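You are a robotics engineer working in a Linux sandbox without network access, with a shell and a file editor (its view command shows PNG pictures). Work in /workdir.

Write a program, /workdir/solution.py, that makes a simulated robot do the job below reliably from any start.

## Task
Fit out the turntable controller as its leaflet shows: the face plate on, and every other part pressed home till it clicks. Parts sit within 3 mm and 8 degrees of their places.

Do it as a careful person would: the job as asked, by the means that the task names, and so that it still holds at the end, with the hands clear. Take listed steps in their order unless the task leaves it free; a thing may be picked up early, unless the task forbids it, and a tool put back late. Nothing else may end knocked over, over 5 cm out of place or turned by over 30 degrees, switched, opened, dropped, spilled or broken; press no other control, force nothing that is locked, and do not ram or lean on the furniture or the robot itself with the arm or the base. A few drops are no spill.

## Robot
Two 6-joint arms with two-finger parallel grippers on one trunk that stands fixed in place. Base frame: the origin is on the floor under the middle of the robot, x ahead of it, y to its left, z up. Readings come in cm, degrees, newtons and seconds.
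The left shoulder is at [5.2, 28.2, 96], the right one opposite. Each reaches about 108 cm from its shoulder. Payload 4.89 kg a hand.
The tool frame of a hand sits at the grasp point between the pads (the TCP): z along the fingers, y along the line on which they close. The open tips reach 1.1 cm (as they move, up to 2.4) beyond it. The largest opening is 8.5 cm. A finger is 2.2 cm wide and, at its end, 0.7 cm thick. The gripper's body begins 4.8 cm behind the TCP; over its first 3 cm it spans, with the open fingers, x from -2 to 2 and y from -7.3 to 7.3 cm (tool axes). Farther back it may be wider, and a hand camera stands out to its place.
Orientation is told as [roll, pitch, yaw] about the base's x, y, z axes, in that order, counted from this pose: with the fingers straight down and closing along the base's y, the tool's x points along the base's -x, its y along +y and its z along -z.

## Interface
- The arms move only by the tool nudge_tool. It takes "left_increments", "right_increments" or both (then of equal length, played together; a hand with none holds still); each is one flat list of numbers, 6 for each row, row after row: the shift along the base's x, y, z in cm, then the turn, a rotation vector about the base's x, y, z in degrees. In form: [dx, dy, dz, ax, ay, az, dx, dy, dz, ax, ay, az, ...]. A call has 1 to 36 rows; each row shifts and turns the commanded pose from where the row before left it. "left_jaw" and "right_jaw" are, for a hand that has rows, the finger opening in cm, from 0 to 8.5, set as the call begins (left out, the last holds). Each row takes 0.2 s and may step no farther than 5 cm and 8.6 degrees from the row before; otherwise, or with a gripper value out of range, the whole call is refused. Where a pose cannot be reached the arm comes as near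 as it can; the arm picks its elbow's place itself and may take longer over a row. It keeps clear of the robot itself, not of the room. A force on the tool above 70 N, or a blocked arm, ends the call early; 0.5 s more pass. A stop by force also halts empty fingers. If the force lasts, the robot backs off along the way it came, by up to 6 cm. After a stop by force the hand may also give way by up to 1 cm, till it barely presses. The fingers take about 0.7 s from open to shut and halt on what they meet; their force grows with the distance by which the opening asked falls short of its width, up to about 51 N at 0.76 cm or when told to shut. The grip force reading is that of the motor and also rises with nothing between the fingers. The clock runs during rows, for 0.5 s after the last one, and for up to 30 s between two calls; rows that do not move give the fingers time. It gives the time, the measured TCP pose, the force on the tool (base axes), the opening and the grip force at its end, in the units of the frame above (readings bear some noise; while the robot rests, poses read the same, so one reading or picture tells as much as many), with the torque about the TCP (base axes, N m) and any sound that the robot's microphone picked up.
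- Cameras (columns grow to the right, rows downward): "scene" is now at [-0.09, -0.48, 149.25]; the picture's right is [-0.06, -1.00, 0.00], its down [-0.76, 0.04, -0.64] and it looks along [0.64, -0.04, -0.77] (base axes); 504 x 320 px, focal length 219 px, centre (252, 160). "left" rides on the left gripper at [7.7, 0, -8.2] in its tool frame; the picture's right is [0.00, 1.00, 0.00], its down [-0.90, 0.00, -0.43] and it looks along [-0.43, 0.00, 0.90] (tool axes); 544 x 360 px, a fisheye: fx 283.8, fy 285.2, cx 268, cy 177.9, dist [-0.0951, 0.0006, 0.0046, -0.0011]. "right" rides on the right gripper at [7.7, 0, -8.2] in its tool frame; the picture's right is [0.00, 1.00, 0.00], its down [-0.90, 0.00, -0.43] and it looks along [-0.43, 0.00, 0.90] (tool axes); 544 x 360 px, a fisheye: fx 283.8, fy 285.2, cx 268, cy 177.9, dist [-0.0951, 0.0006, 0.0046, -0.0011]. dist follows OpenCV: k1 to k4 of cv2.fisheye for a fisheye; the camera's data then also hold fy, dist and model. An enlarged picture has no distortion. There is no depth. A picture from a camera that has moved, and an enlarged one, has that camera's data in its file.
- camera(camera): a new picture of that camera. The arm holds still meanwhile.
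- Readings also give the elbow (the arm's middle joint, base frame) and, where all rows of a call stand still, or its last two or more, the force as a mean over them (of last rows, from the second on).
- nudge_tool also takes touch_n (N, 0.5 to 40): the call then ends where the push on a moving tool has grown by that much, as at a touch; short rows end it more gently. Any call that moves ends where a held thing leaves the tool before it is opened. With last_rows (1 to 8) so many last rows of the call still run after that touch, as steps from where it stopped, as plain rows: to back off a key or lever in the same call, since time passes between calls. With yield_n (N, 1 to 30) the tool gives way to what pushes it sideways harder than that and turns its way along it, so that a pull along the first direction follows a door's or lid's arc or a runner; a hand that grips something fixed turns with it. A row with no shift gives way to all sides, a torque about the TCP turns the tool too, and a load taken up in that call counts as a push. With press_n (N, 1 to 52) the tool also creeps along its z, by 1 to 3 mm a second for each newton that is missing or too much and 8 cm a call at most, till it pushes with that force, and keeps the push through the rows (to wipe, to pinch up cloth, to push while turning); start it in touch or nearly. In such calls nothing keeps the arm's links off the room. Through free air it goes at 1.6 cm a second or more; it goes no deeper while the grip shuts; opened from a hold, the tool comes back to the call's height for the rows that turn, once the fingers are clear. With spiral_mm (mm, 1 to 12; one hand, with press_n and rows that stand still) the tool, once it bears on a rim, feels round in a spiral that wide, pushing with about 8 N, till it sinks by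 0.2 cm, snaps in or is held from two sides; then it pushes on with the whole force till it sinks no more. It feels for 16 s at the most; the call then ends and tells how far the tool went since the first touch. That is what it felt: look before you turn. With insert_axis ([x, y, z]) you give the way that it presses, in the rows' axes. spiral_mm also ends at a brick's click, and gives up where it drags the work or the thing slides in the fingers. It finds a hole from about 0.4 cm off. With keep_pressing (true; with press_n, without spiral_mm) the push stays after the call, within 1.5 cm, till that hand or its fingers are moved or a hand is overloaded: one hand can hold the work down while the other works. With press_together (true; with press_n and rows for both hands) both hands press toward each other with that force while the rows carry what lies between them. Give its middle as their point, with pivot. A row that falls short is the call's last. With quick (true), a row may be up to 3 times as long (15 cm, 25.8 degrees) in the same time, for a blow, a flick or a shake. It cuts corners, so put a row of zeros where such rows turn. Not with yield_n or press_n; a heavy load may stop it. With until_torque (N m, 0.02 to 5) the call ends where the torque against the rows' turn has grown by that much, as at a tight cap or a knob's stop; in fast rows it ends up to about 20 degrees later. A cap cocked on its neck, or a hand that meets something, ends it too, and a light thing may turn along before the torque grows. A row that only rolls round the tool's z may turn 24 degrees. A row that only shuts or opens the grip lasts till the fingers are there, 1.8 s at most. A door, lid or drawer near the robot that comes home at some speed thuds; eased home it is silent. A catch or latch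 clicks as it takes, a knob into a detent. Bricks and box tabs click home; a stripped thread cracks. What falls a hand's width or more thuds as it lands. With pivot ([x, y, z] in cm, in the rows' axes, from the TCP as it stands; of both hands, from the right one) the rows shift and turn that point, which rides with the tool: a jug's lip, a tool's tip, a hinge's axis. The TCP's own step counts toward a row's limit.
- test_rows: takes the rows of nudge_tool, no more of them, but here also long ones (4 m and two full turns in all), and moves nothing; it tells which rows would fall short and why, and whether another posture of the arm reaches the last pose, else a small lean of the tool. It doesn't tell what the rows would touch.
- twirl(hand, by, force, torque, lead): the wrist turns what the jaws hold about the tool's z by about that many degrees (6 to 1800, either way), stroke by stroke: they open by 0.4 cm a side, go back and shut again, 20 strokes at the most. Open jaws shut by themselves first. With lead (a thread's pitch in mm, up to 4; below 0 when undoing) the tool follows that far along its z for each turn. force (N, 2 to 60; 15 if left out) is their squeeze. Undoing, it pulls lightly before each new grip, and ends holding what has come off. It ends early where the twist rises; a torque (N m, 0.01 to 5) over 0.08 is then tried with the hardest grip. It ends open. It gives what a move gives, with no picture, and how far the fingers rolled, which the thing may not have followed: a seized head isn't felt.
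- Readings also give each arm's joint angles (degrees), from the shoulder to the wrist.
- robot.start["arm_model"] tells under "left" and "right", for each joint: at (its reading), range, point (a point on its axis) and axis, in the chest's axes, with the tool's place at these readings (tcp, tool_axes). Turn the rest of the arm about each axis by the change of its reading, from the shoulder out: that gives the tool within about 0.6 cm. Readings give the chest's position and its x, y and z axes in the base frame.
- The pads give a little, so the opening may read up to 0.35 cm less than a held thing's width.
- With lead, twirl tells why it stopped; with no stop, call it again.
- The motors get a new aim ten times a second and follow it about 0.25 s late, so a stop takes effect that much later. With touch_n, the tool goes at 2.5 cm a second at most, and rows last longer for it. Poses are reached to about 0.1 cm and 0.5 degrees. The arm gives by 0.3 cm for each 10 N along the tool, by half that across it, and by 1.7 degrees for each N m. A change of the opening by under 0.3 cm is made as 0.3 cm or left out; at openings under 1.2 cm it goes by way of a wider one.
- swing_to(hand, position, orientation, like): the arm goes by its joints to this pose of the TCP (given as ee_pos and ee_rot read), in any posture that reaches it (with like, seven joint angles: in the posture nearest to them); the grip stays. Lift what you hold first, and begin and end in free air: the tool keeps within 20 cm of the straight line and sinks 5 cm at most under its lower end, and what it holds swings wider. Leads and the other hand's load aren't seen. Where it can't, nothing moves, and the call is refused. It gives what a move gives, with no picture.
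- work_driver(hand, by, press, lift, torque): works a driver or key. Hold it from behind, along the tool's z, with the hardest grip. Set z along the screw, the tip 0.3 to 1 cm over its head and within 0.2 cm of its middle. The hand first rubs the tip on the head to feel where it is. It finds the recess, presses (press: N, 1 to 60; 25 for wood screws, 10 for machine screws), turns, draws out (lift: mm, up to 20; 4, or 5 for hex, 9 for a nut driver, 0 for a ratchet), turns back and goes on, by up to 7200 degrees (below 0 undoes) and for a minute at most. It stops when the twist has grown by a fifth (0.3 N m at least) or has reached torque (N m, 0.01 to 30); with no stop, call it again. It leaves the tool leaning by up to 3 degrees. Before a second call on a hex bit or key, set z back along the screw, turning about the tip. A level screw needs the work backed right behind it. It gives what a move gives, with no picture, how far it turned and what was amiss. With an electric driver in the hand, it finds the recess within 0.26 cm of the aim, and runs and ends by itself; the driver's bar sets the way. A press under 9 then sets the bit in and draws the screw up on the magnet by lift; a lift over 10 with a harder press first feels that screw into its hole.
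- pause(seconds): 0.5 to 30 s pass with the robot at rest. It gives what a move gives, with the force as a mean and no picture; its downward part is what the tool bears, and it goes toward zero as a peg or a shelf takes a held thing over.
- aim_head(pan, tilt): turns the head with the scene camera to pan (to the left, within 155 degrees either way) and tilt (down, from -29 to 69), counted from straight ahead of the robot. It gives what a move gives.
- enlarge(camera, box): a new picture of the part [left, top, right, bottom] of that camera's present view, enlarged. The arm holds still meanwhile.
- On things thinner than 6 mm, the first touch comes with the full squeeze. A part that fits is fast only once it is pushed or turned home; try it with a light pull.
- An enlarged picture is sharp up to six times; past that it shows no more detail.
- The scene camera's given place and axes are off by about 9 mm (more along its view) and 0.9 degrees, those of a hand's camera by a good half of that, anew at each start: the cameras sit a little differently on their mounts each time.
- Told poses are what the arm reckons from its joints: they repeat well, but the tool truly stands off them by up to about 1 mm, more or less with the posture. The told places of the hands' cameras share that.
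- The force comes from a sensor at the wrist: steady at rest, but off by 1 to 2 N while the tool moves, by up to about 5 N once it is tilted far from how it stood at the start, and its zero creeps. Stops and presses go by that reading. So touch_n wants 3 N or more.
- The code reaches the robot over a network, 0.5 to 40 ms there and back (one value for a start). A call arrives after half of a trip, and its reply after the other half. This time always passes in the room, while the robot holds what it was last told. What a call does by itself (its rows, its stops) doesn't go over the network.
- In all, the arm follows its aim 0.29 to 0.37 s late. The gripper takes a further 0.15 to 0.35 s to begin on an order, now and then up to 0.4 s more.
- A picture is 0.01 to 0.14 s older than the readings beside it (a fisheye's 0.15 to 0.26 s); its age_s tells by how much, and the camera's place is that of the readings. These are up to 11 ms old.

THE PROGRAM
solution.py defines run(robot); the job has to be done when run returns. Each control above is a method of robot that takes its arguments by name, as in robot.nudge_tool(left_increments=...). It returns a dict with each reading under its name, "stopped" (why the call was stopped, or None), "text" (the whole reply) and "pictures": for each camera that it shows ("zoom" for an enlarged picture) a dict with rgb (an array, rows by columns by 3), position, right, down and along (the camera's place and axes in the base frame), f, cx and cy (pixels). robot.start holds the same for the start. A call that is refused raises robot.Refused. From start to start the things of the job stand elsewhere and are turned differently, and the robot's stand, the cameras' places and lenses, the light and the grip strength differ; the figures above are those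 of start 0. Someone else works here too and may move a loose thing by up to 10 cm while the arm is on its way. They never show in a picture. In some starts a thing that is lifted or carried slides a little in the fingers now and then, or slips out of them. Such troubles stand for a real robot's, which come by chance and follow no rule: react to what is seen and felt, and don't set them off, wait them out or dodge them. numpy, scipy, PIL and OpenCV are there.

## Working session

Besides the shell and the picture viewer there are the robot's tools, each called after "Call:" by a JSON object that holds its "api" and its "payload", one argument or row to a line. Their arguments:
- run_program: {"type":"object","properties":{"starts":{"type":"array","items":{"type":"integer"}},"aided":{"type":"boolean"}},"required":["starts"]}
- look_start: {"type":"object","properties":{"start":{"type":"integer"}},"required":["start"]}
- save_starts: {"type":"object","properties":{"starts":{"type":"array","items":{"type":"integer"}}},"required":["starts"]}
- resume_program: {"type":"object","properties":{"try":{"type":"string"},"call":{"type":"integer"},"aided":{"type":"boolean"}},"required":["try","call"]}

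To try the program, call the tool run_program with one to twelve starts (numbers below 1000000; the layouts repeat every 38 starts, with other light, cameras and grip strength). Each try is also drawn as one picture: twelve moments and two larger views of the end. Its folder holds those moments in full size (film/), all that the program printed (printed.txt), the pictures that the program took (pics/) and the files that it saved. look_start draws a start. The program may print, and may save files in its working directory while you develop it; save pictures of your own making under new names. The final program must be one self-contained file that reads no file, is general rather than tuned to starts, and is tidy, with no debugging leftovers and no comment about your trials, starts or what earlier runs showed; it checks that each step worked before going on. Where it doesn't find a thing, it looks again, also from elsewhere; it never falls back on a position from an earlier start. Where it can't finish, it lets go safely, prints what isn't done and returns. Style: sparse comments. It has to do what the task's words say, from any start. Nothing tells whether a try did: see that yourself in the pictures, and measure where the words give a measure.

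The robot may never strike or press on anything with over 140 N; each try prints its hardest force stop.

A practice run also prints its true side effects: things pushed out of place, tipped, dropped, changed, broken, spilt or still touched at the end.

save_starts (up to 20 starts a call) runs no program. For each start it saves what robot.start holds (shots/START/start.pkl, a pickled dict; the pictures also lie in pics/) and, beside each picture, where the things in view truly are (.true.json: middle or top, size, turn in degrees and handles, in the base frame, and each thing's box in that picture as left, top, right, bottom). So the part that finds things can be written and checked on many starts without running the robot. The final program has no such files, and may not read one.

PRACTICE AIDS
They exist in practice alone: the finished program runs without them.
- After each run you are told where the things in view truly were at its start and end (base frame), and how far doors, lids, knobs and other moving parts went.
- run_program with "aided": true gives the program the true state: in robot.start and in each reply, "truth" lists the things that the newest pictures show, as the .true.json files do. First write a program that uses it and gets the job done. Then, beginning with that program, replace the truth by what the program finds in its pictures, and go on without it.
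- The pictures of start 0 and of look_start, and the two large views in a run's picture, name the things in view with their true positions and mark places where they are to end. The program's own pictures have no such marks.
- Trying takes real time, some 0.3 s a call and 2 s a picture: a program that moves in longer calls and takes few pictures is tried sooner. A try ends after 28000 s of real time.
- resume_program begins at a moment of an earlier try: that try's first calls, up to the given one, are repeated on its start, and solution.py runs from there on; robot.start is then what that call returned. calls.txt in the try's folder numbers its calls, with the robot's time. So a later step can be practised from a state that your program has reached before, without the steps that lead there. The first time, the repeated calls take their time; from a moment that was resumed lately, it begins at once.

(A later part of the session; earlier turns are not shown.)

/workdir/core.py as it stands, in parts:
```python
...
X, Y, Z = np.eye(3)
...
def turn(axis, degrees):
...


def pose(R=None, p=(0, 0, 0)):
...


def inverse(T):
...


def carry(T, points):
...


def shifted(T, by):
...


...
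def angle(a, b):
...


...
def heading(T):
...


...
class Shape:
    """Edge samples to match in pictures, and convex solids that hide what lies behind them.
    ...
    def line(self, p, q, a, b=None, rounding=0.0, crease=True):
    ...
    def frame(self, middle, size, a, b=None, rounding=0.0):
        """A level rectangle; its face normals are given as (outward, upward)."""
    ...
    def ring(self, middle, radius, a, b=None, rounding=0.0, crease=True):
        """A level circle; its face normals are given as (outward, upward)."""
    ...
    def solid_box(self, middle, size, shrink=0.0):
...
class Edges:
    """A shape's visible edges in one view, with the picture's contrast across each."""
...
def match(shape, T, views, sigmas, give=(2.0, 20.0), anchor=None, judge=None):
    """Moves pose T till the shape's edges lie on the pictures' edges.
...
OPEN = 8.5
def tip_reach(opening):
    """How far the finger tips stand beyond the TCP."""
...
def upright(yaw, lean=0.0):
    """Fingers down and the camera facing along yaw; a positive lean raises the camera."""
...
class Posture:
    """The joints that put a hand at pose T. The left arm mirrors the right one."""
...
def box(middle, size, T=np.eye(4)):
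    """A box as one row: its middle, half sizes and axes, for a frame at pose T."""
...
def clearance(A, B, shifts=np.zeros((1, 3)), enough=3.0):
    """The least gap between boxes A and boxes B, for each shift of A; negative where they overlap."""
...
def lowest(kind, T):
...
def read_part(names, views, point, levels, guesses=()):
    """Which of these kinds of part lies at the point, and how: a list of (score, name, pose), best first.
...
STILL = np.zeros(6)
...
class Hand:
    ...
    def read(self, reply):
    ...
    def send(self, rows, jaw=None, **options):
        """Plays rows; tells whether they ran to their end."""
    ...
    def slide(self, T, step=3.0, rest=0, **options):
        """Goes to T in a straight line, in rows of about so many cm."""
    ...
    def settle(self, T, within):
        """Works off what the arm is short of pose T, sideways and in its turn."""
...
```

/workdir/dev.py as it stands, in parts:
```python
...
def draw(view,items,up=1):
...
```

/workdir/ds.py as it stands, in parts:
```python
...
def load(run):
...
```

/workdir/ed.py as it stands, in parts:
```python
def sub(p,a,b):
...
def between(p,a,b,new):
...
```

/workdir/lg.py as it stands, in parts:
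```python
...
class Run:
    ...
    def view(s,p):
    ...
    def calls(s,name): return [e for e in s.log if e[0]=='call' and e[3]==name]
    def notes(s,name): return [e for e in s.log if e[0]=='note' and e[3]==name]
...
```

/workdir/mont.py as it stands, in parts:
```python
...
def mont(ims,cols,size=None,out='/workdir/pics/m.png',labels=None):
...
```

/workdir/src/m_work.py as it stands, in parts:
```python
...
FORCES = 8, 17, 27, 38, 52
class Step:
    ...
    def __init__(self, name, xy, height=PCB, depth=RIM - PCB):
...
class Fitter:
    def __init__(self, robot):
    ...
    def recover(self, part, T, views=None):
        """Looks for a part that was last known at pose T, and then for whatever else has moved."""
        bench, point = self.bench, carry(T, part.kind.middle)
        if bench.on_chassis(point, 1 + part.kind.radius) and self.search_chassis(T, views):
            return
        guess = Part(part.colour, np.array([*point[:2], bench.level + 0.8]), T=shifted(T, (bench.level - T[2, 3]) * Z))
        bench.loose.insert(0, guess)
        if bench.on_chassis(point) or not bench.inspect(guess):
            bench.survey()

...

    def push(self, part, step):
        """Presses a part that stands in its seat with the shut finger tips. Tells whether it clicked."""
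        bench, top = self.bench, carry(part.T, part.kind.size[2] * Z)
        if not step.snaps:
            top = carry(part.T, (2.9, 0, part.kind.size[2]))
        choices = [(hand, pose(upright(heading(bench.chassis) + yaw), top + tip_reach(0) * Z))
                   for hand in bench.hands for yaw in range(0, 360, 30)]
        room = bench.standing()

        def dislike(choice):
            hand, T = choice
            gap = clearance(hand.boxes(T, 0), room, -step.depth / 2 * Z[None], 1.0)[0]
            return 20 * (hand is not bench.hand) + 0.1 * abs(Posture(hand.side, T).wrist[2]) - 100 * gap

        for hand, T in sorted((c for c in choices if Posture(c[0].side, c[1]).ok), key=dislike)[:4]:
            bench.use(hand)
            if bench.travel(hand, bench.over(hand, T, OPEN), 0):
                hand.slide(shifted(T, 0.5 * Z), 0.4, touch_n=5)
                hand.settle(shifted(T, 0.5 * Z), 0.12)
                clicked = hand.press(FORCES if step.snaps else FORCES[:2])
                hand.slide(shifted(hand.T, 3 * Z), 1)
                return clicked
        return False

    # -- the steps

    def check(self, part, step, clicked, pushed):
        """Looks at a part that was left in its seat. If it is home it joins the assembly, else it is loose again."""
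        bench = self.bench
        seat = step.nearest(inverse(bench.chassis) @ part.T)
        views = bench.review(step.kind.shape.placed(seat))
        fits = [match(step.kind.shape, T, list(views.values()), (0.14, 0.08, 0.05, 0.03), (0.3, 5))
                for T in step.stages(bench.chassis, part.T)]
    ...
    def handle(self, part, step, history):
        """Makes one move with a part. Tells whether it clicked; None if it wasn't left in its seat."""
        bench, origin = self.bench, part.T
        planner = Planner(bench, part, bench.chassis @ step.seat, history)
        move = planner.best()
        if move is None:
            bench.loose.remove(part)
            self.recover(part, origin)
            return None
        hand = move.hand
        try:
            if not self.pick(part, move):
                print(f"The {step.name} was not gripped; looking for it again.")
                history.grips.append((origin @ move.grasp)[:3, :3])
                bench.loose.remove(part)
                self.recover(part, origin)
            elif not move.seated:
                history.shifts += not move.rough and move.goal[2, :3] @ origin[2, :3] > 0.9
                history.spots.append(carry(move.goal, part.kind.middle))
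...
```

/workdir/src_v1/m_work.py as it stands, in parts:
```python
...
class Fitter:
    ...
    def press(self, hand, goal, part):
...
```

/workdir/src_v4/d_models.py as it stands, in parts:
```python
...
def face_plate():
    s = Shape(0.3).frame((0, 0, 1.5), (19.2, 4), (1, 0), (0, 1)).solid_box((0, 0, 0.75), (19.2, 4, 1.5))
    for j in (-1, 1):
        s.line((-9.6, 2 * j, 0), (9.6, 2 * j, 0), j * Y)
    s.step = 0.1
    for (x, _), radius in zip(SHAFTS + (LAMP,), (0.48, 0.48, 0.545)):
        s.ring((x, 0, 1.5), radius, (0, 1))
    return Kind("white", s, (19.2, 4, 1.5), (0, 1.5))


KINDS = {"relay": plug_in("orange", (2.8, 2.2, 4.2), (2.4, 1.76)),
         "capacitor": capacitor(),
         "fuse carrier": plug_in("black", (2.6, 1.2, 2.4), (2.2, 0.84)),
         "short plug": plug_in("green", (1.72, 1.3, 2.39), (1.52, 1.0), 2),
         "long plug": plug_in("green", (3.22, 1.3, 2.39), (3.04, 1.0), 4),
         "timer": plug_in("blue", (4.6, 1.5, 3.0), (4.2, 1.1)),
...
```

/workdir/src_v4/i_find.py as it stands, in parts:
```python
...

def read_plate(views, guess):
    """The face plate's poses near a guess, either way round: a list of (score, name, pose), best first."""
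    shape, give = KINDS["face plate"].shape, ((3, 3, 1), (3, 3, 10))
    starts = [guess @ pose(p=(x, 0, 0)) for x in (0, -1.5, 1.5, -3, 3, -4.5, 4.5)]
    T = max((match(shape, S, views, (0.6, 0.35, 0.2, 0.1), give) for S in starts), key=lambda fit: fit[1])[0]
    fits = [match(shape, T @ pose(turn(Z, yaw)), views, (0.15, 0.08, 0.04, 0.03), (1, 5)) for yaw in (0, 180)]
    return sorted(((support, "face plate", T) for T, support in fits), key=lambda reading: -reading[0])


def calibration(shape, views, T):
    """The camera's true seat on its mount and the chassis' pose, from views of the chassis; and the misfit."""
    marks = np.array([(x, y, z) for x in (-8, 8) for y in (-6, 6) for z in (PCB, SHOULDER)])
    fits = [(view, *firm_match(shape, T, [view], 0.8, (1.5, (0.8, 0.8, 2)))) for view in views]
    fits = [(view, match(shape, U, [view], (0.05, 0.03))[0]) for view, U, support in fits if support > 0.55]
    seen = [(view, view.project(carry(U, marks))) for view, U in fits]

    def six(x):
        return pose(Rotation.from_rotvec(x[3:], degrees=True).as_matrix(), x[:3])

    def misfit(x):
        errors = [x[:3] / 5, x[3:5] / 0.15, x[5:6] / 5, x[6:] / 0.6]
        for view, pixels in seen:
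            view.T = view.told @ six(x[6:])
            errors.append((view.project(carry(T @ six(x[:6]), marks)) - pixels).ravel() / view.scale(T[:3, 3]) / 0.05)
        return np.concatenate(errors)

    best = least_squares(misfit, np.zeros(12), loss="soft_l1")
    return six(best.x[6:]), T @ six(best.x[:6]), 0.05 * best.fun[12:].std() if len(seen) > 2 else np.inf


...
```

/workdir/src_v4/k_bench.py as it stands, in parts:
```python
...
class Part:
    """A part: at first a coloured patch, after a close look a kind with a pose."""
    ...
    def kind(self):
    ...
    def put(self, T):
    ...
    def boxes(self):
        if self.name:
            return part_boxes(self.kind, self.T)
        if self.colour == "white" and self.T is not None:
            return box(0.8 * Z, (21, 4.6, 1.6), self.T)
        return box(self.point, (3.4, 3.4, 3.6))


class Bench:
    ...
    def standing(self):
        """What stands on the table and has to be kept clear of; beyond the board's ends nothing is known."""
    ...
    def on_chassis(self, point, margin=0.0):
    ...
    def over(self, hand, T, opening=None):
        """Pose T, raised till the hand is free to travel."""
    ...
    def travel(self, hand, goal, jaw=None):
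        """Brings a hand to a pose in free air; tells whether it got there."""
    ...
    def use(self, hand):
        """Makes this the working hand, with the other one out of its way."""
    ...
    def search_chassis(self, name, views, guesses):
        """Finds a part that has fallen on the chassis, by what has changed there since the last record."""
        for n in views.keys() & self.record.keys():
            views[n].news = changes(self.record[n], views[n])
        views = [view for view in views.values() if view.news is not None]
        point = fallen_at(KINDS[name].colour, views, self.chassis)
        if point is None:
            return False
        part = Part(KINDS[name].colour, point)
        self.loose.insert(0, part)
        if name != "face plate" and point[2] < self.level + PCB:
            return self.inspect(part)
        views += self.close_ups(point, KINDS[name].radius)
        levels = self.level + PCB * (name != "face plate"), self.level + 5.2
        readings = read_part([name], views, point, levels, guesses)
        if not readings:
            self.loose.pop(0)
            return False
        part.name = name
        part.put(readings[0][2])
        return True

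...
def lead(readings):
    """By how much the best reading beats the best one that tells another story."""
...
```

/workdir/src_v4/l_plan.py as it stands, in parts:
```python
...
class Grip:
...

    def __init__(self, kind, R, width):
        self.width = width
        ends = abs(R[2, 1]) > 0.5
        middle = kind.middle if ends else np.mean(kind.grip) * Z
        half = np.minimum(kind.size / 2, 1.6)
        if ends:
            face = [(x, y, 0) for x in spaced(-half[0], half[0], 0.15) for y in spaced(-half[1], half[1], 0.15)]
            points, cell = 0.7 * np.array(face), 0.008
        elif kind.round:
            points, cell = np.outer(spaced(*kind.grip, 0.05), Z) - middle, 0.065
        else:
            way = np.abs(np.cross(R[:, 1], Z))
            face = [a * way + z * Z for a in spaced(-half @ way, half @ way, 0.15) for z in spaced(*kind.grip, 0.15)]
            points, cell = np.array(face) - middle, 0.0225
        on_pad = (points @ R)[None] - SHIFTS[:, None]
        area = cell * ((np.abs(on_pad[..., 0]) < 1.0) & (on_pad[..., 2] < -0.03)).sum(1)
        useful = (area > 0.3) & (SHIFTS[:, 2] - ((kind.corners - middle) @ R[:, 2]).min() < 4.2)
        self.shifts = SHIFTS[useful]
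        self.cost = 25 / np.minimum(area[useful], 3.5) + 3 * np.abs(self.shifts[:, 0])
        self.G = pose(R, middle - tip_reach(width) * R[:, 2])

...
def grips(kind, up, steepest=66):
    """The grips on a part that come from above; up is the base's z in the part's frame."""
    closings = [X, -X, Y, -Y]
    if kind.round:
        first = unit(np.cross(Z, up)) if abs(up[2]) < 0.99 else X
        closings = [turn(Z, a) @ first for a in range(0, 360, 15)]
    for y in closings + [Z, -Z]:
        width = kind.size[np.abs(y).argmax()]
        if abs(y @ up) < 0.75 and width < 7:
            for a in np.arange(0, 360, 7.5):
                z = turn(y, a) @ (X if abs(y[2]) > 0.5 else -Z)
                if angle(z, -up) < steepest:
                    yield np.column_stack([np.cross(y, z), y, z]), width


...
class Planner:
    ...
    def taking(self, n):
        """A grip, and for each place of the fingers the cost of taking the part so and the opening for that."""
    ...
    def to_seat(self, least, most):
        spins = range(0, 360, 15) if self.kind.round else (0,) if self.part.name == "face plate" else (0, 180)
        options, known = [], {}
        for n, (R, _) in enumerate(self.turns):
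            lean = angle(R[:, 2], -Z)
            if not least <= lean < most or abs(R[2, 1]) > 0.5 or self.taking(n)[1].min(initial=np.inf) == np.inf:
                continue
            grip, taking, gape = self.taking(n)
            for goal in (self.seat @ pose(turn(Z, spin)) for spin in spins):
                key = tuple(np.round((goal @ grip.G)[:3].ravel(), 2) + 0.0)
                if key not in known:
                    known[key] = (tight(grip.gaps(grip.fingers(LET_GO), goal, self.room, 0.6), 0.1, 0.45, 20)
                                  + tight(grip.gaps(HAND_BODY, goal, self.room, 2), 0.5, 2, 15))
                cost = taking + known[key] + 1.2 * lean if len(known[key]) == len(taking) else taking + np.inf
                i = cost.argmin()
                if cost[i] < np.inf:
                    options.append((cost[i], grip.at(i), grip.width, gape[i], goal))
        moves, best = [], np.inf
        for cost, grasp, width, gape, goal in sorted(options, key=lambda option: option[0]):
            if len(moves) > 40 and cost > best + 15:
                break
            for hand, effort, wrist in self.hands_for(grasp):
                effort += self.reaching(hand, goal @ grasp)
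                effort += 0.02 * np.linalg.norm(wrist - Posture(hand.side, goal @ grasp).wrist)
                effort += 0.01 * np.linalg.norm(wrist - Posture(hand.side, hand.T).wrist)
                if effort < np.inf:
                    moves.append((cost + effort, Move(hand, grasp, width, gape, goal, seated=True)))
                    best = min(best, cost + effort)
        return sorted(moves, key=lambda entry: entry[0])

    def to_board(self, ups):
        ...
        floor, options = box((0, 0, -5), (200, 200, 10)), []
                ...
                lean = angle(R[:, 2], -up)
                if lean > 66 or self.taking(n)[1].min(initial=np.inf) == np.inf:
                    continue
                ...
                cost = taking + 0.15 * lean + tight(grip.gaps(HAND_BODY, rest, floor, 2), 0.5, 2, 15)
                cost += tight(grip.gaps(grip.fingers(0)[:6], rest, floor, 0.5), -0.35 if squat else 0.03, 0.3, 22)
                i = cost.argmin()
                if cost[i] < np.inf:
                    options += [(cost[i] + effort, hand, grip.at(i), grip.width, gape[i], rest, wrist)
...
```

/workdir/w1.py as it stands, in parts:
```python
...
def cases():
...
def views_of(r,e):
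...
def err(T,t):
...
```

View /workdir/pics/m.png

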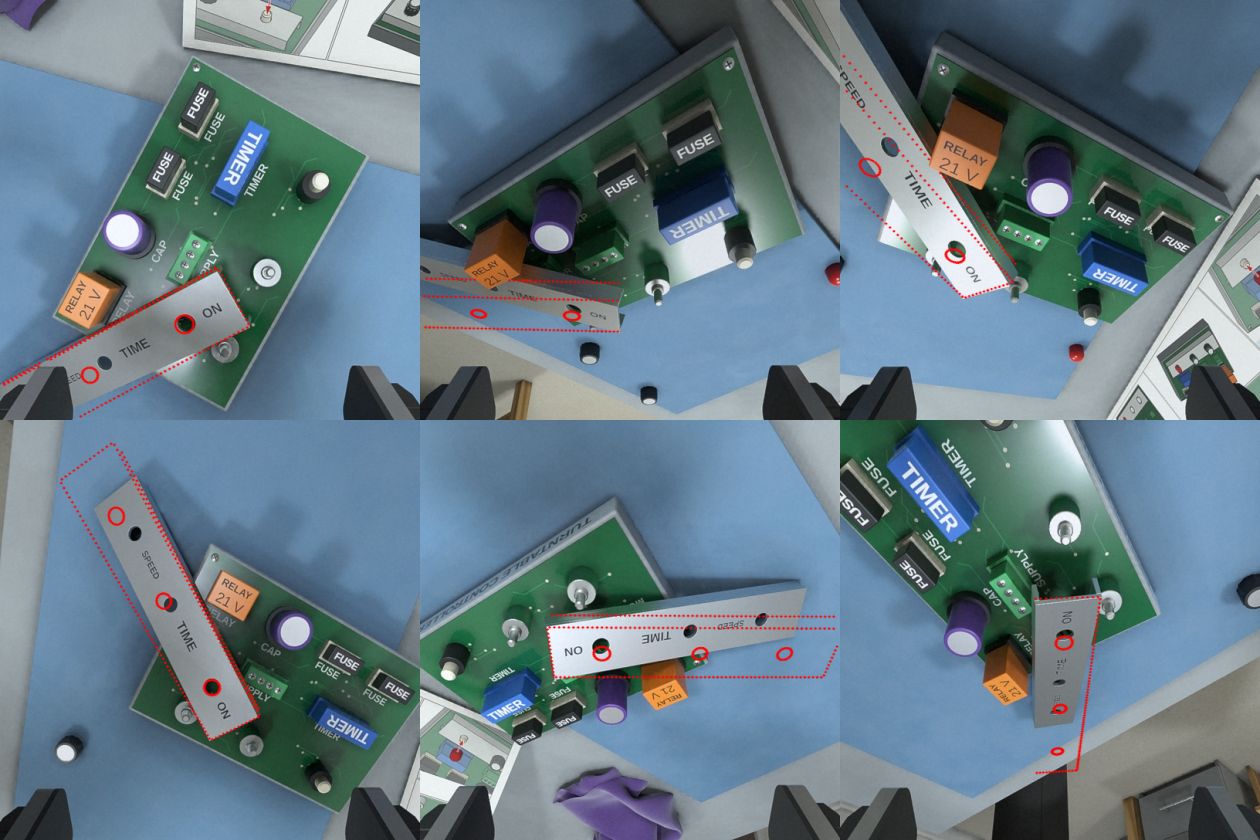

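```bash
cd /workdir && python3 - <<'E'
from w1 import *
for d,r,e,t in cases():
    if d=='022_start4' and e[1]==927:
        vs,s=views_of(r,e); mont.mont([v.rgb[:,:,::-1] for v in vs[3:]],3,(560,560)); print([v.rgb.shape for v in vs],t)
E
python3 - <<'E'
import json,glob
o=[]
for n in range(38):
    for f in glob.glob(f'/workdir/shots/{n}/pics/*.true.json'):
        d=json.load(open(f)); d=d if isinstance(d,list) else d.get('things',d)
        p=[t for t in d if t['name']=='face plate']
        if p: o.append((n,p[0].get('tilt'))); break
print(o)
E
cat src/f_room.py
```

```text
[(544, 544, 3), (544, 544, 3), (544, 544, 3), (544, 544, 3), (544, 544, 3), (544, 544, 3)] {'name': 'face plate', 'centre': [54.6, -4.5, 75.6], 'size': [19.2, 4.0, 1.5], 'yaw': -45.0, 'tilt': 180, 'foot_top_z': [74.9, 76.4]}
[(0, 0), (1, 0), (2, 0), (3, 0), (4, 0), (5, 0), (6, 0), (7, 0), (8, 0), (9, 0), (10, 0), (11, 0), (12, 0), (13, 0), (14, 0), (15, 0), (16, 0), (17, 0), (18, 0), (19, 0), (20, 0), (21, 0), (22, 0), (23, 0), (24, 0), (25, 0), (26, 0), (27, 0), (28, 0), (29, 0), (30, 0), (31, 0), (32, 0), (33, 0), (34, 0), (35, 0), (36, 0), (37, 0)]

# ---------------------------------------------------------------- keeping clear

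def box(middle, size, T=np.eye(4)):
    """A box as one row: its middle, half sizes and axes, for a frame at pose T."""
    return np.concatenate([carry(T, middle), np.array(size) / 2, T[:3, :3].T.ravel()])[None]


def between(low, high, T=np.eye(4)):
    return box(np.add(low, high) / 2, np.abs(np.subtract(high, low)), T)


def moved(boxes, T):
    axes = boxes[:, 6:].reshape(-1, 3, 3) @ T[:3, :3].T
    return np.hstack([carry(T, boxes[:, :3]), boxes[:, 3:6], axes.reshape(-1, 9)])


def as_solids(boxes):
    axes = boxes[:, 6:].reshape(-1, 3, 3)
    return [np.column_stack([np.vstack([a, -a]), np.concatenate([a @ b[:3], -a @ b[:3]]) + np.tile(b[3:6], 2)])
            for a, b in zip(axes, boxes)]


def clearance(A, B, shifts=np.zeros((1, 3)), enough=3.0):
    """The least gap between boxes A and boxes B, for each shift of A; negative where they overlap."""
    a, b = A[:, 6:].reshape(-1, 3, 3), B[:, 6:].reshape(-1, 3, 3)
    span_a = (np.abs(a) * A[:, 3:6, None]).sum(1) + np.ptp(shifts, axis=0) / 2 + enough
    span_b = (np.abs(b) * B[:, 3:6, None]).sum(1)
    apart = A[:, None, :3] + (shifts.min(0) + shifts.max(0)) / 2 - B[None, :, :3]
    i, j = np.nonzero((np.abs(apart) < span_a[:, None] + span_b[None]).all(2))
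    if not len(i):
        return np.full(len(shifts), enough)
    a, b = a[i], b[j]
    axes = np.concatenate([a, b, np.cross(a[:, :, None], b[:, None]).reshape(-1, 9, 3)], 1)
    length = np.linalg.norm(axes, axis=2)
    axes = axes / np.maximum(length, 0.05)[..., None]
    radius = (np.abs(axes @ a.transpose(0, 2, 1)) * A[i, None, 3:6]).sum(2)
    radius += (np.abs(axes @ b.transpose(0, 2, 1)) * B[j, None, 3:6]).sum(2) + 99 * (length < 0.05)
    offset = axes @ (A[i, :3] - B[j, :3])[..., None] + axes @ shifts.T
    return np.minimum((np.abs(offset) - radius[..., None]).max(1).min(0), enough)


def finger_boxes(opening):
    y, tip = opening / 2, tip_reach(opening)
    return np.vstack([between((-x, side * (y + inner), tip - top), (x, side * (y + outer), tip - end))
                      for side in (-1, 1) for x, inner, outer, top, end in (
                          (1.1, 0, 0.68, 3.75, 0), (0.75, 0.6, 1.35, 4, 0.55),
                          (1.95, 0.1, 1.45, 7.5, 3.85), (1.4, 1, 3.4, 7.5, 4.4))])


HAND_BODY = np.vstack([between((-2, -7.5, -10.3), (2, 7.5, -4.8)), between((-3.8, -3.8, -19), (3.8, 3.8, -8.8)),
                       between((-5.9, -1.8, -12.7), (-3.4, 1.8, -8.4)), between((3.7, -1, -13.2), (7, 1, -10.5)),
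                       box((0, 0, -1.9), (2.9, 2.9, 3.3), CAMERA), between((-4.5, -4.5, -30), (4.5, 4.5, -19))])


def beam(p, q, width):
    return box((0, 0, 0), (width, width, np.linalg.norm(q - p) + width), pose(swing(Z, unit(q - p)), (p + q) / 2))


def body_boxes(side, T):
    """All of a hand at pose T but its fingers, with the wrist and the forearm."""
    arm = Posture(side, T)
    bend = arm.knuckle + SIDE * arm.across
    return np.vstack([moved(HAND_BODY, T), beam(bend, arm.centre, 9), beam(arm.knuckle, bend, 9),
                      beam(arm.elbow, arm.knuckle, 9)])


def drum(middle, width, height, T):
    return np.vstack([box((0, 0, 0), (width, 0.42 * width, height), T @ pose(turn(Z, a), middle))
                      for a in (0, 45, 90, 135)])


def part_boxes(kind, T):
    return drum(kind.middle, *kind.size[1:], T) if kind.round else box(kind.middle, kind.size, T)


def chassis_boxes(T):
    boxes = [box((0, 0, PCB / 2), (21, 14.4, PCB), T), drum((*CAP_RING, PCB), 3.0, 1.6, T)]
    boxes += [box((*xy, PCB), (*np.add(bore, 0.64), 1.6), T) for xy, bore in BORES.values()]
    boxes += [drum((*xy, PCB), 1.86, 3.5, T) for xy in SHAFTS + (LAMP,)]
    boxes += [box((*xy, 5), (0.7, 0.7, 2.3), T) for xy in SHAFTS] + [box((*LAMP, 5), (1, 1, 1.3), T)]
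    return np.vstack(boxes)


BOARD_SIZE = (62.0, 30.0, 0.9)
SHEET = pose(turn(X, -27), (0, -9.65, 0))


def leaflet_boxes(T):
    return np.vstack([between((-21, 0, 0), (21, 6, 29.8), T @ SHEET), between((-21, -3, 0), (21, 9.7, 13), T)])
```

View /workdir/pics/m.png

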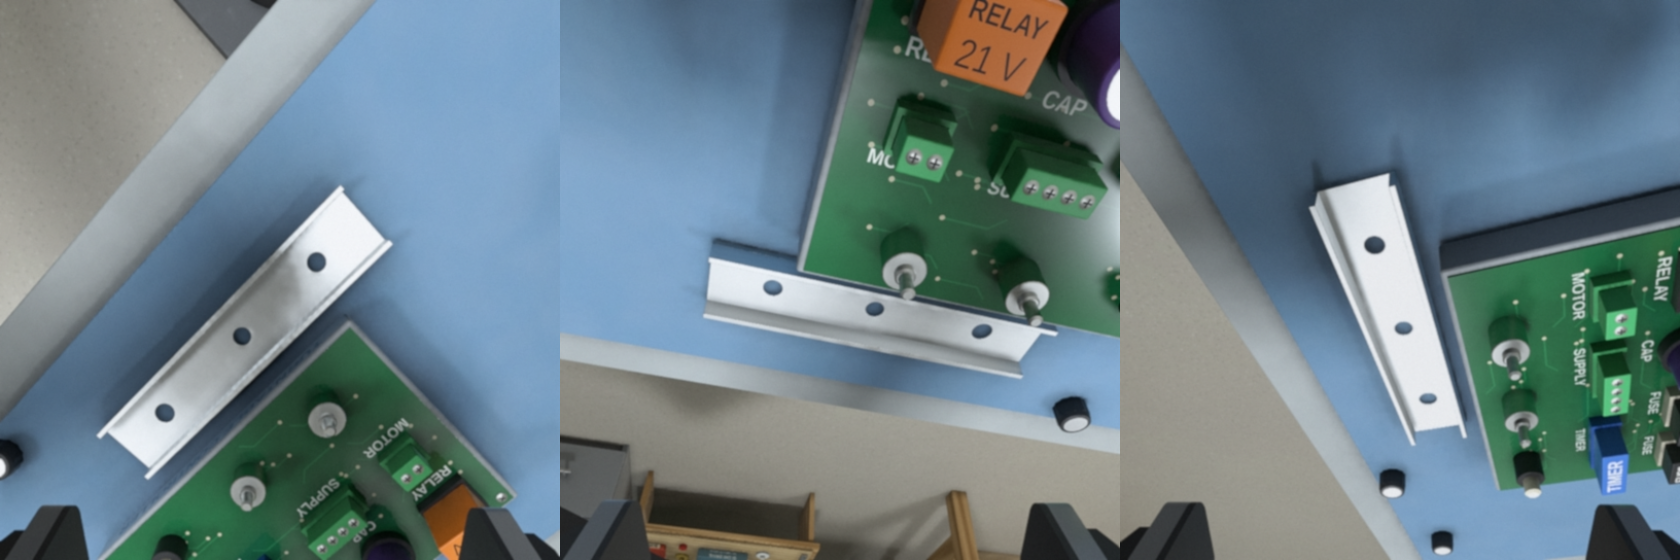

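```bash
cd /workdir && cat ed.py && python3 - <<'E'
def edit(p,*pairs):
    s=open(p).read()
    for a,b in pairs:
        assert s.count(a)==1,a
        s=s.replace(a,b)
    open(p,'w').write(s)
edit('src/d_models.py',("""    s = Shape(0.3).frame((0, 0, 1.5), (19.2, 4), (1, 0), (0, 1)).solid_box((0, 0, 0.75), (19.2, 4, 1.5))
    for j in (-1, 1):
        s.line((-9.6, 2 * j, 0), (9.6, 2 * j, 0), j * Y)
""","""    s = Shape(0.3).frame((0, 0, 1.5), (19.2, 4), (1, 0), (0, 1)).solid_box((0, 0, 1.35), (19.2, 4, 0.3))
    for j in (-1, 1):
        s.line((-9.6, 2 * j, 0), (9.6, 2 * j, 0), j * Y, -Z).solid_box((0, 1.9 * j, 0.7), (19.2, 0.2, 1.4))
        s.line((9.6 * j, -1.8, 1.2), (9.6 * j, 1.8, 1.2), -Z)
"""),("s.ring((x, 0, 1.5), radius, (0, 1))","s.ring((x, 0, 1.5), radius, (0, 1)).ring((x, 0, 1.2), radius, (0, -1))"))
E
python3 build.py; cat > w2.py <<'E'
from w1 import *
import time
from multiprocessing import Pool
K=KINDS['face plate']
def hops():
    def about(R,x=0): p=K.middle+x*X; return pose(R,p-R@p)
    H=[about(turn(Y,a),x) for x in(-8,8) for a in(-20,-10,10,20)]+[about(turn(Z,a),x) for x in(-8,8) for a in(-7,7)]
    H+=[about(turn(X,a)) for a in(-90,-50,-25,25,50,90,180)]+[about(turn(Z,180)),about(turn(Y,180))]
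    return H+[pose(p=d) for d in(2*X,-2*X,Y,-Y,Z,-Z)]
def hop(views,T):
    fit=lambda T:match(K.shape,T,views,(0.45,0.25,0.14,0.08,0.04),(2,15))
    best=fit(T); n=0
    for _ in range(5):
        new=max((fit(best[0]@H) for H in hops()),key=lambda f:f[1]); n+=1
        if new[1]<best[1]+.01: break
        best=new
    return best,n
C=list(cases())
def one(i):
    d,r,e,t=C[i]; cv2.setNumThreads(0)
    if not e[5]: return d,e[1],None
    vs,s=views_of(r,e); t0=time.process_time(); (T,sup),n=hop(vs,e[5][0][2])
    return d,e[1],t['tilt'],'sup %.2f'%sup,np.round(err(T,t),1),n,'%.1fs'%(time.process_time()-t0)
if __name__=='__main__':
    with Pool(os.cpu_count()) as p:
        for x in p.map(one,range(len(C))): print(*x)
E
nproc; OMP_NUM_THREADS=1 python3 w2.py
```

```text
def sub(p,a,b):
    s=open(p).read(); assert s.count(a)==1,(p,a,s.count(a)); open(p,'w').write(s.replace(a,b))
def between(p,a,b,new):
    s=open(p).read(); i=s.index(a); j=len(s) if b is None else s.index(b,i); open(p,'w').write(s[:i]+new+s[j:])
2
018_start3 1020 0 sup 0.84 [  0.1 179.6  -0.8] 1 2.7s
018_start3 1035 0 sup 0.76 [ 0.1  0.6 -0.7] 2 5.7s
018_start3 1089 49 sup 0.64 [ 0.1 -0.1  0.3] 2 5.6s
018_start8 970 25 sup 0.83 [ 0.1 -0.8  0.6] 1 3.0s
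019_start3 932 0 sup 0.72 [ 0.1  0.5 -0. ] 1 3.4s
019_start4 778 0 sup 0.71 [0.  0.7 0.2] 1 3.4s
022_start0 774 20 sup 0.83 [ 0.1  0.  -0.6] 2 7.0s
022_start0 800 20 sup 0.79 [ 0.   0.  -0.7] 2 7.1s
022_start0 852 19 sup 0.83 [ 0.1 -0.4  0.3] 2 7.0s
022_start0 879 19 sup 0.81 [ 0.1 -0.4 -0.3] 2 6.9s
022_start0 905 19 sup 0.83 [ 0.1 -0.4 -0.3] 3 10.1s
022_start0 935 19 sup 0.79 [ 0.1 -0.4 -0.3] 2 6.4s
022_start0 969 19 sup 0.79 [ 0.1 -0.4 -0.3] 2 7.1s
022_start0 999 19 sup 0.80 [ 0.1 -0.4 -0.3] 2 6.8s
022_start0 1026 19 sup 0.82 [ 0.1 -0.4 -0.2] 1 3.5s
022_start2 1011 0 sup 0.82 [ 0.1  0.1 -0.9] 1 3.5s
022_start3 1035 0 sup 0.75 [ 0.1  0.9 -0.4] 1 3.3s
022_start4 927 180 sup 0.83 [ 0.1 -0.6  0. ] 2 6.4s
022_start4 945 180 sup 0.83 [ 0.1 -0.6  0. ] 2 6.6s
022_start4 963 180 sup 0.83 [ 0.1 -0.7  0. ] 2 6.8s
022_start4 981 180 sup 0.82 [ 0.1 -0.5  0.1] 2 6.3s
022_start4 999 180 sup 0.84 [ 0.1 -0.7  0. ] 2 6.5s
022_start4 1017 180 sup 0.82 [ 0.1 -0.7  0. ] 2 6.8s
022_start4 1035 180 sup 0.84 [ 0.1 -0.6  0.1] 2 6.7s
022_start4 1053 180 sup 0.83 [ 0.1 -0.6  0. ] 2 6.8s
022_start4 1071 180 sup 0.80 [ 0.1 -0.6  0. ] 2 7.3s
022_start4 1089 180 sup 0.81 [ 0.1 -0.6  0. ] 2 7.1s
022_start4 1107 180 sup 0.82 [ 0.1 -0.6  0. ] 2 7.2s
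022_start4 1125 180 sup 0.83 [ 0.1 -0.6  0. ] 2 6.9s
022_start4 1143 180 sup 0.84 [ 0.1 -0.6  0.1] 2 7.1s
022_start4 1161 180 sup 0.82 [ 0.  -0.6  0. ] 2 6.9s
```

```bash
cd /workdir && python3 - <<'E'
from w2 import *
d,r,e,t=C[0]; vs,s=views_of(r,e); (T,sup),n=hop(vs,e[5][0][2])
U=match(K.shape,T@pose(turn(X,180),(0,0,1.5)),vs,(0.45,0.25,0.14,0.08,0.04),(2,15)); print(sup,U[1],err(U[0],t))
for T_ in (T,U[0]): print([round(match(K.shape,T_,[v],(0.04,),(.001,.001))[1],2) for v in vs],[len(Edges(K.shape,T_,v,3).rows) for v in vs])
mont.mont([draw(v,[(K.shape,T)]) for v in vs],3,(460,460))
E
```

```text
0.840956977799021 0.802163873242817 (np.float64(0.03913007978509501), np.float64(0.4849201601235712), np.float64(-0.7242902219701932))
[0.66, 0.85, 0.86, 0.93, 0.79] [201, 228, 212, 111, 99]
[0.74, 0.79, 0.82, 0.87, 0.73] [273, 284, 287, 158, 158]
```

View /workdir/pics/m.png

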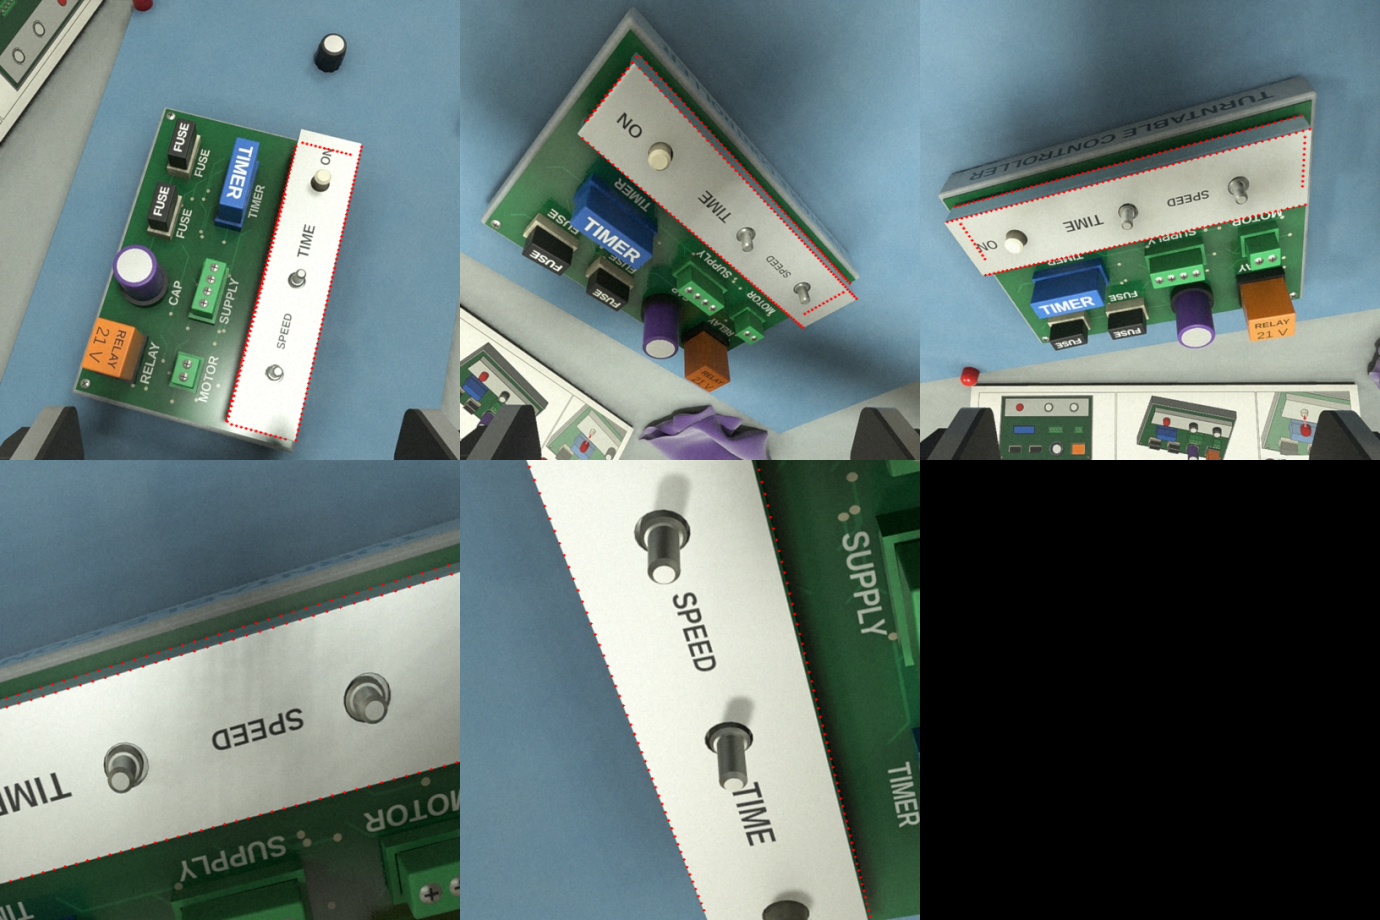

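```bash
cd /workdir && python3 - <<'E'
from ed import *
between('src/i_find.py','def read_plate(','def calibration(','''def plate_hops():
    """Turns and shifts, in the face plate's frame, that lead from a pose that half fits to the right one."""
    def about(axis, degrees, x=0):
        R, point = turn(axis, degrees), KINDS["face plate"].middle + x * X
        return pose(R, point - R @ point)

    hops = [about(Y, a, x) for x in (-8, 8) for a in (-20, -10, 10, 20)]
    hops += [about(Z, a, x) for x in (-8, 8) for a in (-7, 7)] + [about(Y, 180), about(Z, 180)]
    hops += [about(X, a) for a in (-90, -50, -25, 25, 50, 90, 180)]
    return hops + [pose(p=way) for way in (2 * X, -2 * X, 4 * X, -4 * X, Y, -Y, Z, -Z)]


def read_plate(views, guess):
    """The face plate's poses near a guess, either way round: a list of (score, name, pose), best first."""
    shape = KINDS["face plate"].shape

    def fit(T):
        T, support = match(shape, T, views, (0.5, 0.28, 0.15, 0.08, 0.04), (3, 15))
        return support ** 3 * sum(len(Edges(shape, T, view, 1).rows) for view in views), T

    evidence, T = fit(guess)
    for _ in range(5):
        more, U = max((fit(T @ hop) for hop in plate_hops()), key=lambda trial: trial[0])
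        if more < 1.04 * evidence:
            break
        evidence, T = more, U
    fits = [match(shape, T @ pose(turn(Z, yaw)), views, (0.15, 0.08, 0.04, 0.03), (1, 5)) for yaw in (0, 180)]
    return sorted(((support, "face plate", T) for T, support in fits), key=lambda reading: -reading[0])


''')
sub('src/k_bench.py','''        readings = read_part([name], views, point, levels, guesses)
''','''        readings = read_part([name], views, point, levels, guesses)
        if name == "face plate":
            readings = read_plate(views, readings[0][2] if readings else guesses[0])
''')
# grips along the plate
sub('src/l_plan.py','''    def __init__(self, kind, R, width):
        self.width = width
        ends = abs(R[2, 1]) > 0.5
        middle = kind.middle if ends else np.mean(kind.grip) * Z
''','''    def __init__(self, kind, R, width, along):
        self.width = width
        ends = abs(R[2, 1]) > 0.5
        middle = (kind.middle if ends else np.mean(kind.grip) * Z) + along * X
''')
sub('src/l_plan.py','+ 3 * np.abs(self.shifts[:, 0])','+ 3 * np.abs(self.shifts[:, 0]) + 2 * abs(along)')
sub('src/l_plan.py','''                    yield np.column_stack([np.cross(y, z), y, z]), width
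''','''                    for along in (0, -4, 4, -8, 8) if kind.size[0] > 10 else (0,):
                        yield np.column_stack([np.cross(y, z), y, z]), width, along
''')
sub('src/l_plan.py','''        for n, (R, _) in enumerate(self.turns):
            lean = angle(R[:, 2], -Z)
            if not least <= lean < most or abs(R[2, 1]) > 0.5 or self.taking(n)[1].min(initial=np.inf) == np.inf:
                continue
''','''        for n, (R, _, along) in enumerate(self.turns):
            lean = angle(R[:, 2], -Z)
            if along or abs(R[2, 1]) > 0.5 or not least <= lean < most or not np.isfinite(self.taking(n)[1]).any():
                continue
''')
sub('src/l_plan.py','''        for n, (R, _) in enumerate(self.turns):
            for up in''','''        for n, (R, _, _) in enumerate(self.turns):
            for up in''')
sub('src/l_plan.py','if lean > 66 or self.taking(n)[1].min(initial=np.inf) == np.inf:','if lean > 66 or not np.isfinite(self.taking(n)[1]).any():')
sub('src/l_plan.py','''0.03, 0.3, 22)
''','''0.03, 0.3, 22)
                cost += 40 * self.history.shifts * (up @ self.up > 0.9)
''')
between('src/m_work.py','    def push(self','    # -- the steps','''    def poke(self, top, sink):
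        """Brings shut finger tips just over a point, with room to sink so far. Gives the hand, or None."""
        bench = self.bench
        choices = [(hand, pose(upright(heading(bench.chassis) + yaw), top + tip_reach(0) * Z))
                   for hand in bench.hands for yaw in range(0, 360, 30)]
        room = bench.standing()

        def gap(hand, T):
            return clearance(hand.boxes(T, 0), room, -sink * Z[None], 1.0)[0]

        def dislike(choice):
            hand, T = choice
            return 20 * (hand is not bench.hand) + 0.1 * abs(Posture(hand.side, T).wrist[2]) - 100 * gap(hand, T)

        for hand, T in sorted((c for c in choices if Posture(c[0].side, c[1]).ok), key=dislike)[:4]:
            bench.use(hand)
            if bench.travel(hand, bench.over(hand, T, OPEN), 0):
                hand.slide(shifted(T, 0.5 * Z), 0.4, touch_n=5)
                hand.settle(shifted(T, 0.5 * Z), 0.12)
                return hand
        return None

    def push(self, part, step):
        """Presses a part that stands in its seat with the shut finger tips. Tells whether it clicked."""
        hand = self.poke(carry(part.T, (0 if step.snaps else 2.9, 0, part.kind.size[2])), step.depth / 2)
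        if hand is None:
            return False
        clicked = hand.press(FORCES if step.snaps else FORCES[:2])
        hand.slide(shifted(hand.T, 3 * Z), 1)
        return clicked

    def drag(self, part):
        """Draws a part that lies too close beside the chassis away from it, under the shut finger tips."""
        chassis = self.bench.chassis
        x, y, _ = carry(inverse(chassis), part.point)
        away = chassis[:3, :3] @ (np.sign(x) * X if abs(x) - 10.5 > abs(y) - 7.2 else np.sign(y) * Y)
        hand = self.poke(np.array([*part.point[:2], carry(part.T, part.kind.corners)[:, 2].max()]), 1)
        if hand:
            hand.slide(shifted(hand.T, -2.2 * Z), 0.15, touch_n=3)
            hand.send([STILL] * 2 + [[*0.2 * away, 0, 0, 0]] * 10, press_n=5, insert_axis=[0, 0, -1])
            hand.slide(shifted(hand.T, 3 * Z), 1)
            part.put(shifted(part.T, 2 * away))

''')
sub('src/m_work.py','''        if move is None:
            bench.loose.remove(part)
            self.recover(part, origin)
''','''        if move is None:
            bench.loose.remove(part)
            if bench.on_chassis(part.point, 4.5) and not bench.on_chassis(part.point):
                self.drag(part)
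            self.recover(part, part.T)
''')
sub('src/m_work.py','''        guess = Part(part.colour, np.array([*point[:2], bench.level + 0.8]), T=shifted(T, (bench.level - T[2, 3]) * Z))
''','''        landed = shifted(T, (bench.level - lowest(part.kind, T)) * Z)
        guess = Part(part.colour, np.array([*point[:2], bench.level + 0.8]), T=landed)
''')
sub('src/m_work.py','''        def gap(hand, T):
            return clearance(hand.boxes(T, 0), room, -sink * Z[None], 1.0)[0]

        def dislike(choice):
            hand, T = choice
            return 20 * (hand is not bench.hand) + 0.1 * abs(Posture(hand.side, T).wrist[2]) - 100 * gap(hand, T)
''','''        def dislike(choice):
            hand, T = choice
            gap = clearance(hand.boxes(T, 0), room, -sink * Z[None], 1.0)[0]
            return 20 * (hand is not bench.hand) + 0.1 * abs(Posture(hand.side, T).wrist[2]) - 100 * gap
''')
sub('src/k_bench.py','return box(0.8 * Z, (21, 4.6, 1.6), self.T)','return box(0.8 * Z, (21, 4.6, 1.6), self.T)')
E
python3 build.py; cat rp.py; cat > w3.py <<'E'
from w1 import *
import time
from multiprocessing import Pool
C=[(d,r,e,t,'fall') for d,r,e,t in cases()]
for d in sorted(glob.glob('runs/0[12]*_start*')):
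    if d>'runs/018' and os.path.exists(d+'/log.pkl'):
        r=Run(d)
        for e in r.calls('read_plate'):
            ts=[t for n in r.notes('truth') if e[1]-10<=n[1]<=e[1] for t in n[4] if t['name']=='face plate']
            if ts and len(e[4][0])<5: C.append((d[5:],r,e,ts[-1],'board'))
def one(i):
    d,r,e,t,k=C[i]; cv2.setNumThreads(0); t0=time.process_time()
    if k=='fall':
        if not e[5]: return d,
        R=read_plate(views_of(r,e)[0],e[5][0][2])
    else: R=read_plate([r.view(p) for p in e[4][0]],e[4][1])
    x=np.round(err(R[0][2],t),1); bad=x[0]>.25 or abs(x[1])>2 or abs(x[2])>2
    return (d,e[1],k,t['tilt'],'sup %.2f (was %.2f) lead %.2f'%(R[0][0],e[5][0][0],lead(R)),x,'%.1fs'%(time.process_time()-t0),'BAD'*bool(bad))
if __name__=='__main__':
    with Pool(2) as p: out=p.map(one,range(len(C)))
    for x in out:
        if x[2:3]==('board',) or x[-1]: print(*x)
    print(len(out))
E
OMP_NUM_THREADS=1 python3 w3.py
```

```text
# replay logged plans offline: rp.py RUN n
from simplan import *
def bench_of(st):
    b=Bench(Fake()); b.board,b.chassis,b.leaflet,b.cloth=(st[k] for k in('board','chassis','leaflet','cloth'))
    mk=lambda p:Part(p['colour'],p['point'],p['name'],p['T'])
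    b.loose=[mk(p) for p in st['loose']]; b.fitted=[mk(p) for p in st['fitted']]
    for h,T in zip(b.hands,st['hands']): h.T=T; h.calibrated=True
    b.hand=next(h for h in b.hands if h.side==st['hand']); b.use=lambda h:setattr(b,'hand',h); return b
def replay(e):
    b=bench_of(e[8]); p=next(p for p in b.loose if p.name==e[4] and np.allclose(p.T,e[5])); h=History(); h.shifts=e[10]; h.grips=e[11]
    return b,p,Planner(b,p,e[9],h)
def show(p,m):
    if m is None: return 'None'
    tk=p.T@m.grasp
    return f"{m.hand.side} lean {angle(tk[:3,2],-Z):.0f} w {m.width:.2f} gape {m.gape:.2f} {'seat' if m.seated else 'pluck' if m.rough else 'board %.0f'%angle(m.goal[:3,2],Z)} tip {carry(m.grasp,(0,0,tip_reach(m.width))).round(2)} y {m.grasp[:3,1].round(2)} z {m.grasp[:3,2].round(2)} goal {m.goal[:3,3].round(1)}"
if __name__=='__main__':
    for a in sys.argv[1:]:
        d,n=a.split(':'); e=next(e for e in Run(d).notes('plan') if e[1]>=int(n)); b,p,pl=replay(e); t0=time.time(); m=pl.best(); print(a,e[4],show(p,m),'%.1fs'%(time.time()-t0))
        t0=time.time()
        for c,m in pl.pluck()[:4]: print('   ',round(c),show(p,m),pl.feasible(m))
        print(time.time()-t0)
018_start1 545 board 0 sup 0.82 (was 0.88) lead 0.18 [0.1 0.8 0. ] 1.9s 
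018_start16 564 board 0 sup 0.77 (was 0.76) lead 0.09 [ 0.1  7.8 -0.1] 3.5s BAD
018_start16 585 board 0 sup 0.82 (was 0.28) lead 0.14 [ 0.1  0.8 -0.4] 2.9s 
018_start16 588 board 0 sup 0.75 (was 0.73) lead 0.12 [ 0.1  0.5 -0.4] 4.2s 
018_start3 985 board 0 sup 0.79 (was 0.79) lead 0.15 [ 0.1  0.8 -0.7] 2.0s 
018_start32 578 board 0 sup 0.84 (was 0.82) lead 0.19 [0.1 0.3 0.2] 1.9s 
018_start34 678 board 0 sup 0.86 (was 0.86) lead 0.16 [0.1 0.4 0. ] 1.7s 
018_start4 583 board 0 sup 0.76 (was 0.74) lead 0.11 [0.  0.3 0.3] 2.8s 
018_start5 555 board 0 sup 0.85 (was 0.84) lead 0.18 [ 0.   0.4 -0.3] 3.5s 
018_start8 939 board 0 sup 0.89 (was 0.80) lead 0.18 [ 0.1  1.4 -0.1] 2.0s 
019_start11 513 board 0 sup 0.85 (was 0.85) lead 0.17 [0.1 0.2 0.5] 2.0s 
019_start12 467 board 0 sup 0.83 (was 0.83) lead 0.11 [0.1 7.8 0.1] 2.7s BAD
019_start13 559 board 0 sup 0.85 (was 0.85) lead 0.16 [0.1 0.6 0.2] 2.0s 
019_start15 507 board 0 sup 0.84 (was 0.82) lead 0.17 [0.1 0.3 0.4] 1.8s 
019_start17 566 board 0 sup 0.78 (was 0.78) lead 0.15 [0.1 0.7 0.2] 2.0s 
019_start3 896 board 0 sup 0.81 (was 0.88) lead 0.17 [ 0.   0.9 -0.8] 2.1s 
019_start4 741 board 0 sup 0.74 (was 0.70) lead 0.12 [0.1 0.5 0.3] 2.0s 
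019_start6 585 board 0 sup 0.82 (was 0.81) lead 0.18 [ 0.   0.8 -0.1] 1.0s 
019_start9 575 board 0 sup 0.77 (was 0.75) lead 0.13 [ 0.1  0.6 -0.3] 2.8s 
020_start10 519 board 0 sup 0.82 (was 0.82) lead 0.16 [ 0.2  0.5 -0.3] 3.7s 
020_start20 603 board 0 sup 0.86 (was 0.78) lead 0.14 [0.1 1.5 0.3] 2.7s 
020_start21 624 board 0 sup 0.68 (was 0.73) lead 0.13 [0.3 0.7 0. ] 3.7s BAD
020_start26 615 board 0 sup 0.68 (was 0.67) lead 0.07 [ 0.1  6.5 -0.8] 3.5s BAD
020_start27 535 board 0 sup 0.81 (was 0.82) lead 0.18 [ 0.1  0.6 -0.1] 1.8s 
020_start28 620 board 0 sup 0.79 (was 0.79) lead 0.15 [ 0.2  0.5 -0.3] 2.0s 
020_start29 591 board 0 sup 0.79 (was 0.81) lead 0.21 [0.1 1.9 0.1] 1.8s 
020_start30 586 board 0 sup 0.79 (was 0.81) lead 0.16 [ 0.   1.  -0.3] 1.8s 
020_start33 557 board 0 sup 0.80 (was 0.78) lead 0.16 [ 0.1  0.3 -0.4] 1.8s 
020_start36 479 board 0 sup 0.86 (was 0.86) lead 0.23 [ 0.1  0.7 -0.1] 1.8s 
020_start7 664 board 0 sup 0.73 (was 0.73) lead 0.10 [ 0.1  0.4 -0.1] 1.8s 
020_start8 558 board 0 sup 0.92 (was 0.81) lead 0.20 [0.1 0.3 0.2] 1.8s 
022_start0 740 board 0 sup 0.83 (was 0.83) lead 0.21 [ 0.1  0.1 -0.2] 1.9s 
022_start2 977 board 0 sup 0.84 (was 0.85) lead 0.16 [ 0.1  1.3 -0.9] 2.7s 
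022_start3 997 board 0 sup 0.90 (was 0.83) lead 0.27 [ 0.   1.1 -0.6] 2.8s 
022_start4 893 board 0 sup 0.53 (was 0.77) lead 0.02 [   1.     0.3 -179.6] 1.0s BAD
66
```

```bash
cd /workdir && cat > w4.py <<'E'
from w3 import *
ims=[]
for d,r,e,t,k in C:
    if k=='board' and (d,e[1]) in [('018_start16',564),('019_start12',467),('020_start21',624),('020_start26',615),('022_start4',893)]:
        vs=[r.view(p) for p in e[4][0]]; R=read_plate(vs,e[4][1])
        print(d,t['centre'],'old',np.round(err(e[5][0][2],t),1),'new',np.round(err(R[0][2],t),1),'guess',np.round(err(e[4][1],t),1),R[0][2][2,:3].round(2))
        ims+=[draw(v,[(KINDS['face plate'].shape,R[0][2])]) for v in vs[:2]]
mont.mont(ims,5,(330,330))
E
python3 w4.py
```

```text
018_start16 [47.7, 0.5, 75.6] old [ 0.1  1.3 -0.1] new [ 0.1  7.8 -0.1] guess [  0.1   0.  180. ] [0.   0.14 0.99]
019_start12 [52.0, -5.0, 75.6] old [0.1 0.6 0.1] new [0.1 7.8 0.1] guess [   0.1    0.  -179.9] [0.   0.14 0.99]
020_start21 [41.1, 20.1, 75.6] old [ 0.3  0.7 -0.1] new [0.3 0.7 0. ] guess [  3.    0.  179.8] [0.   0.01 1.  ]
020_start26 [42.9, 12.0, 75.6] old [ 0.1  5.1 -0.8] new [ 0.1  6.5 -0.8] guess [  1.7   0.  179.2] [0.01 0.11 0.99]
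022_start4 [43.8, 4.4, 75.6] old [0.1 0.4 0.4] new [   1.     0.3 -179.6] guess [   1.3    0.  -175. ] [0. 0. 1.]
```

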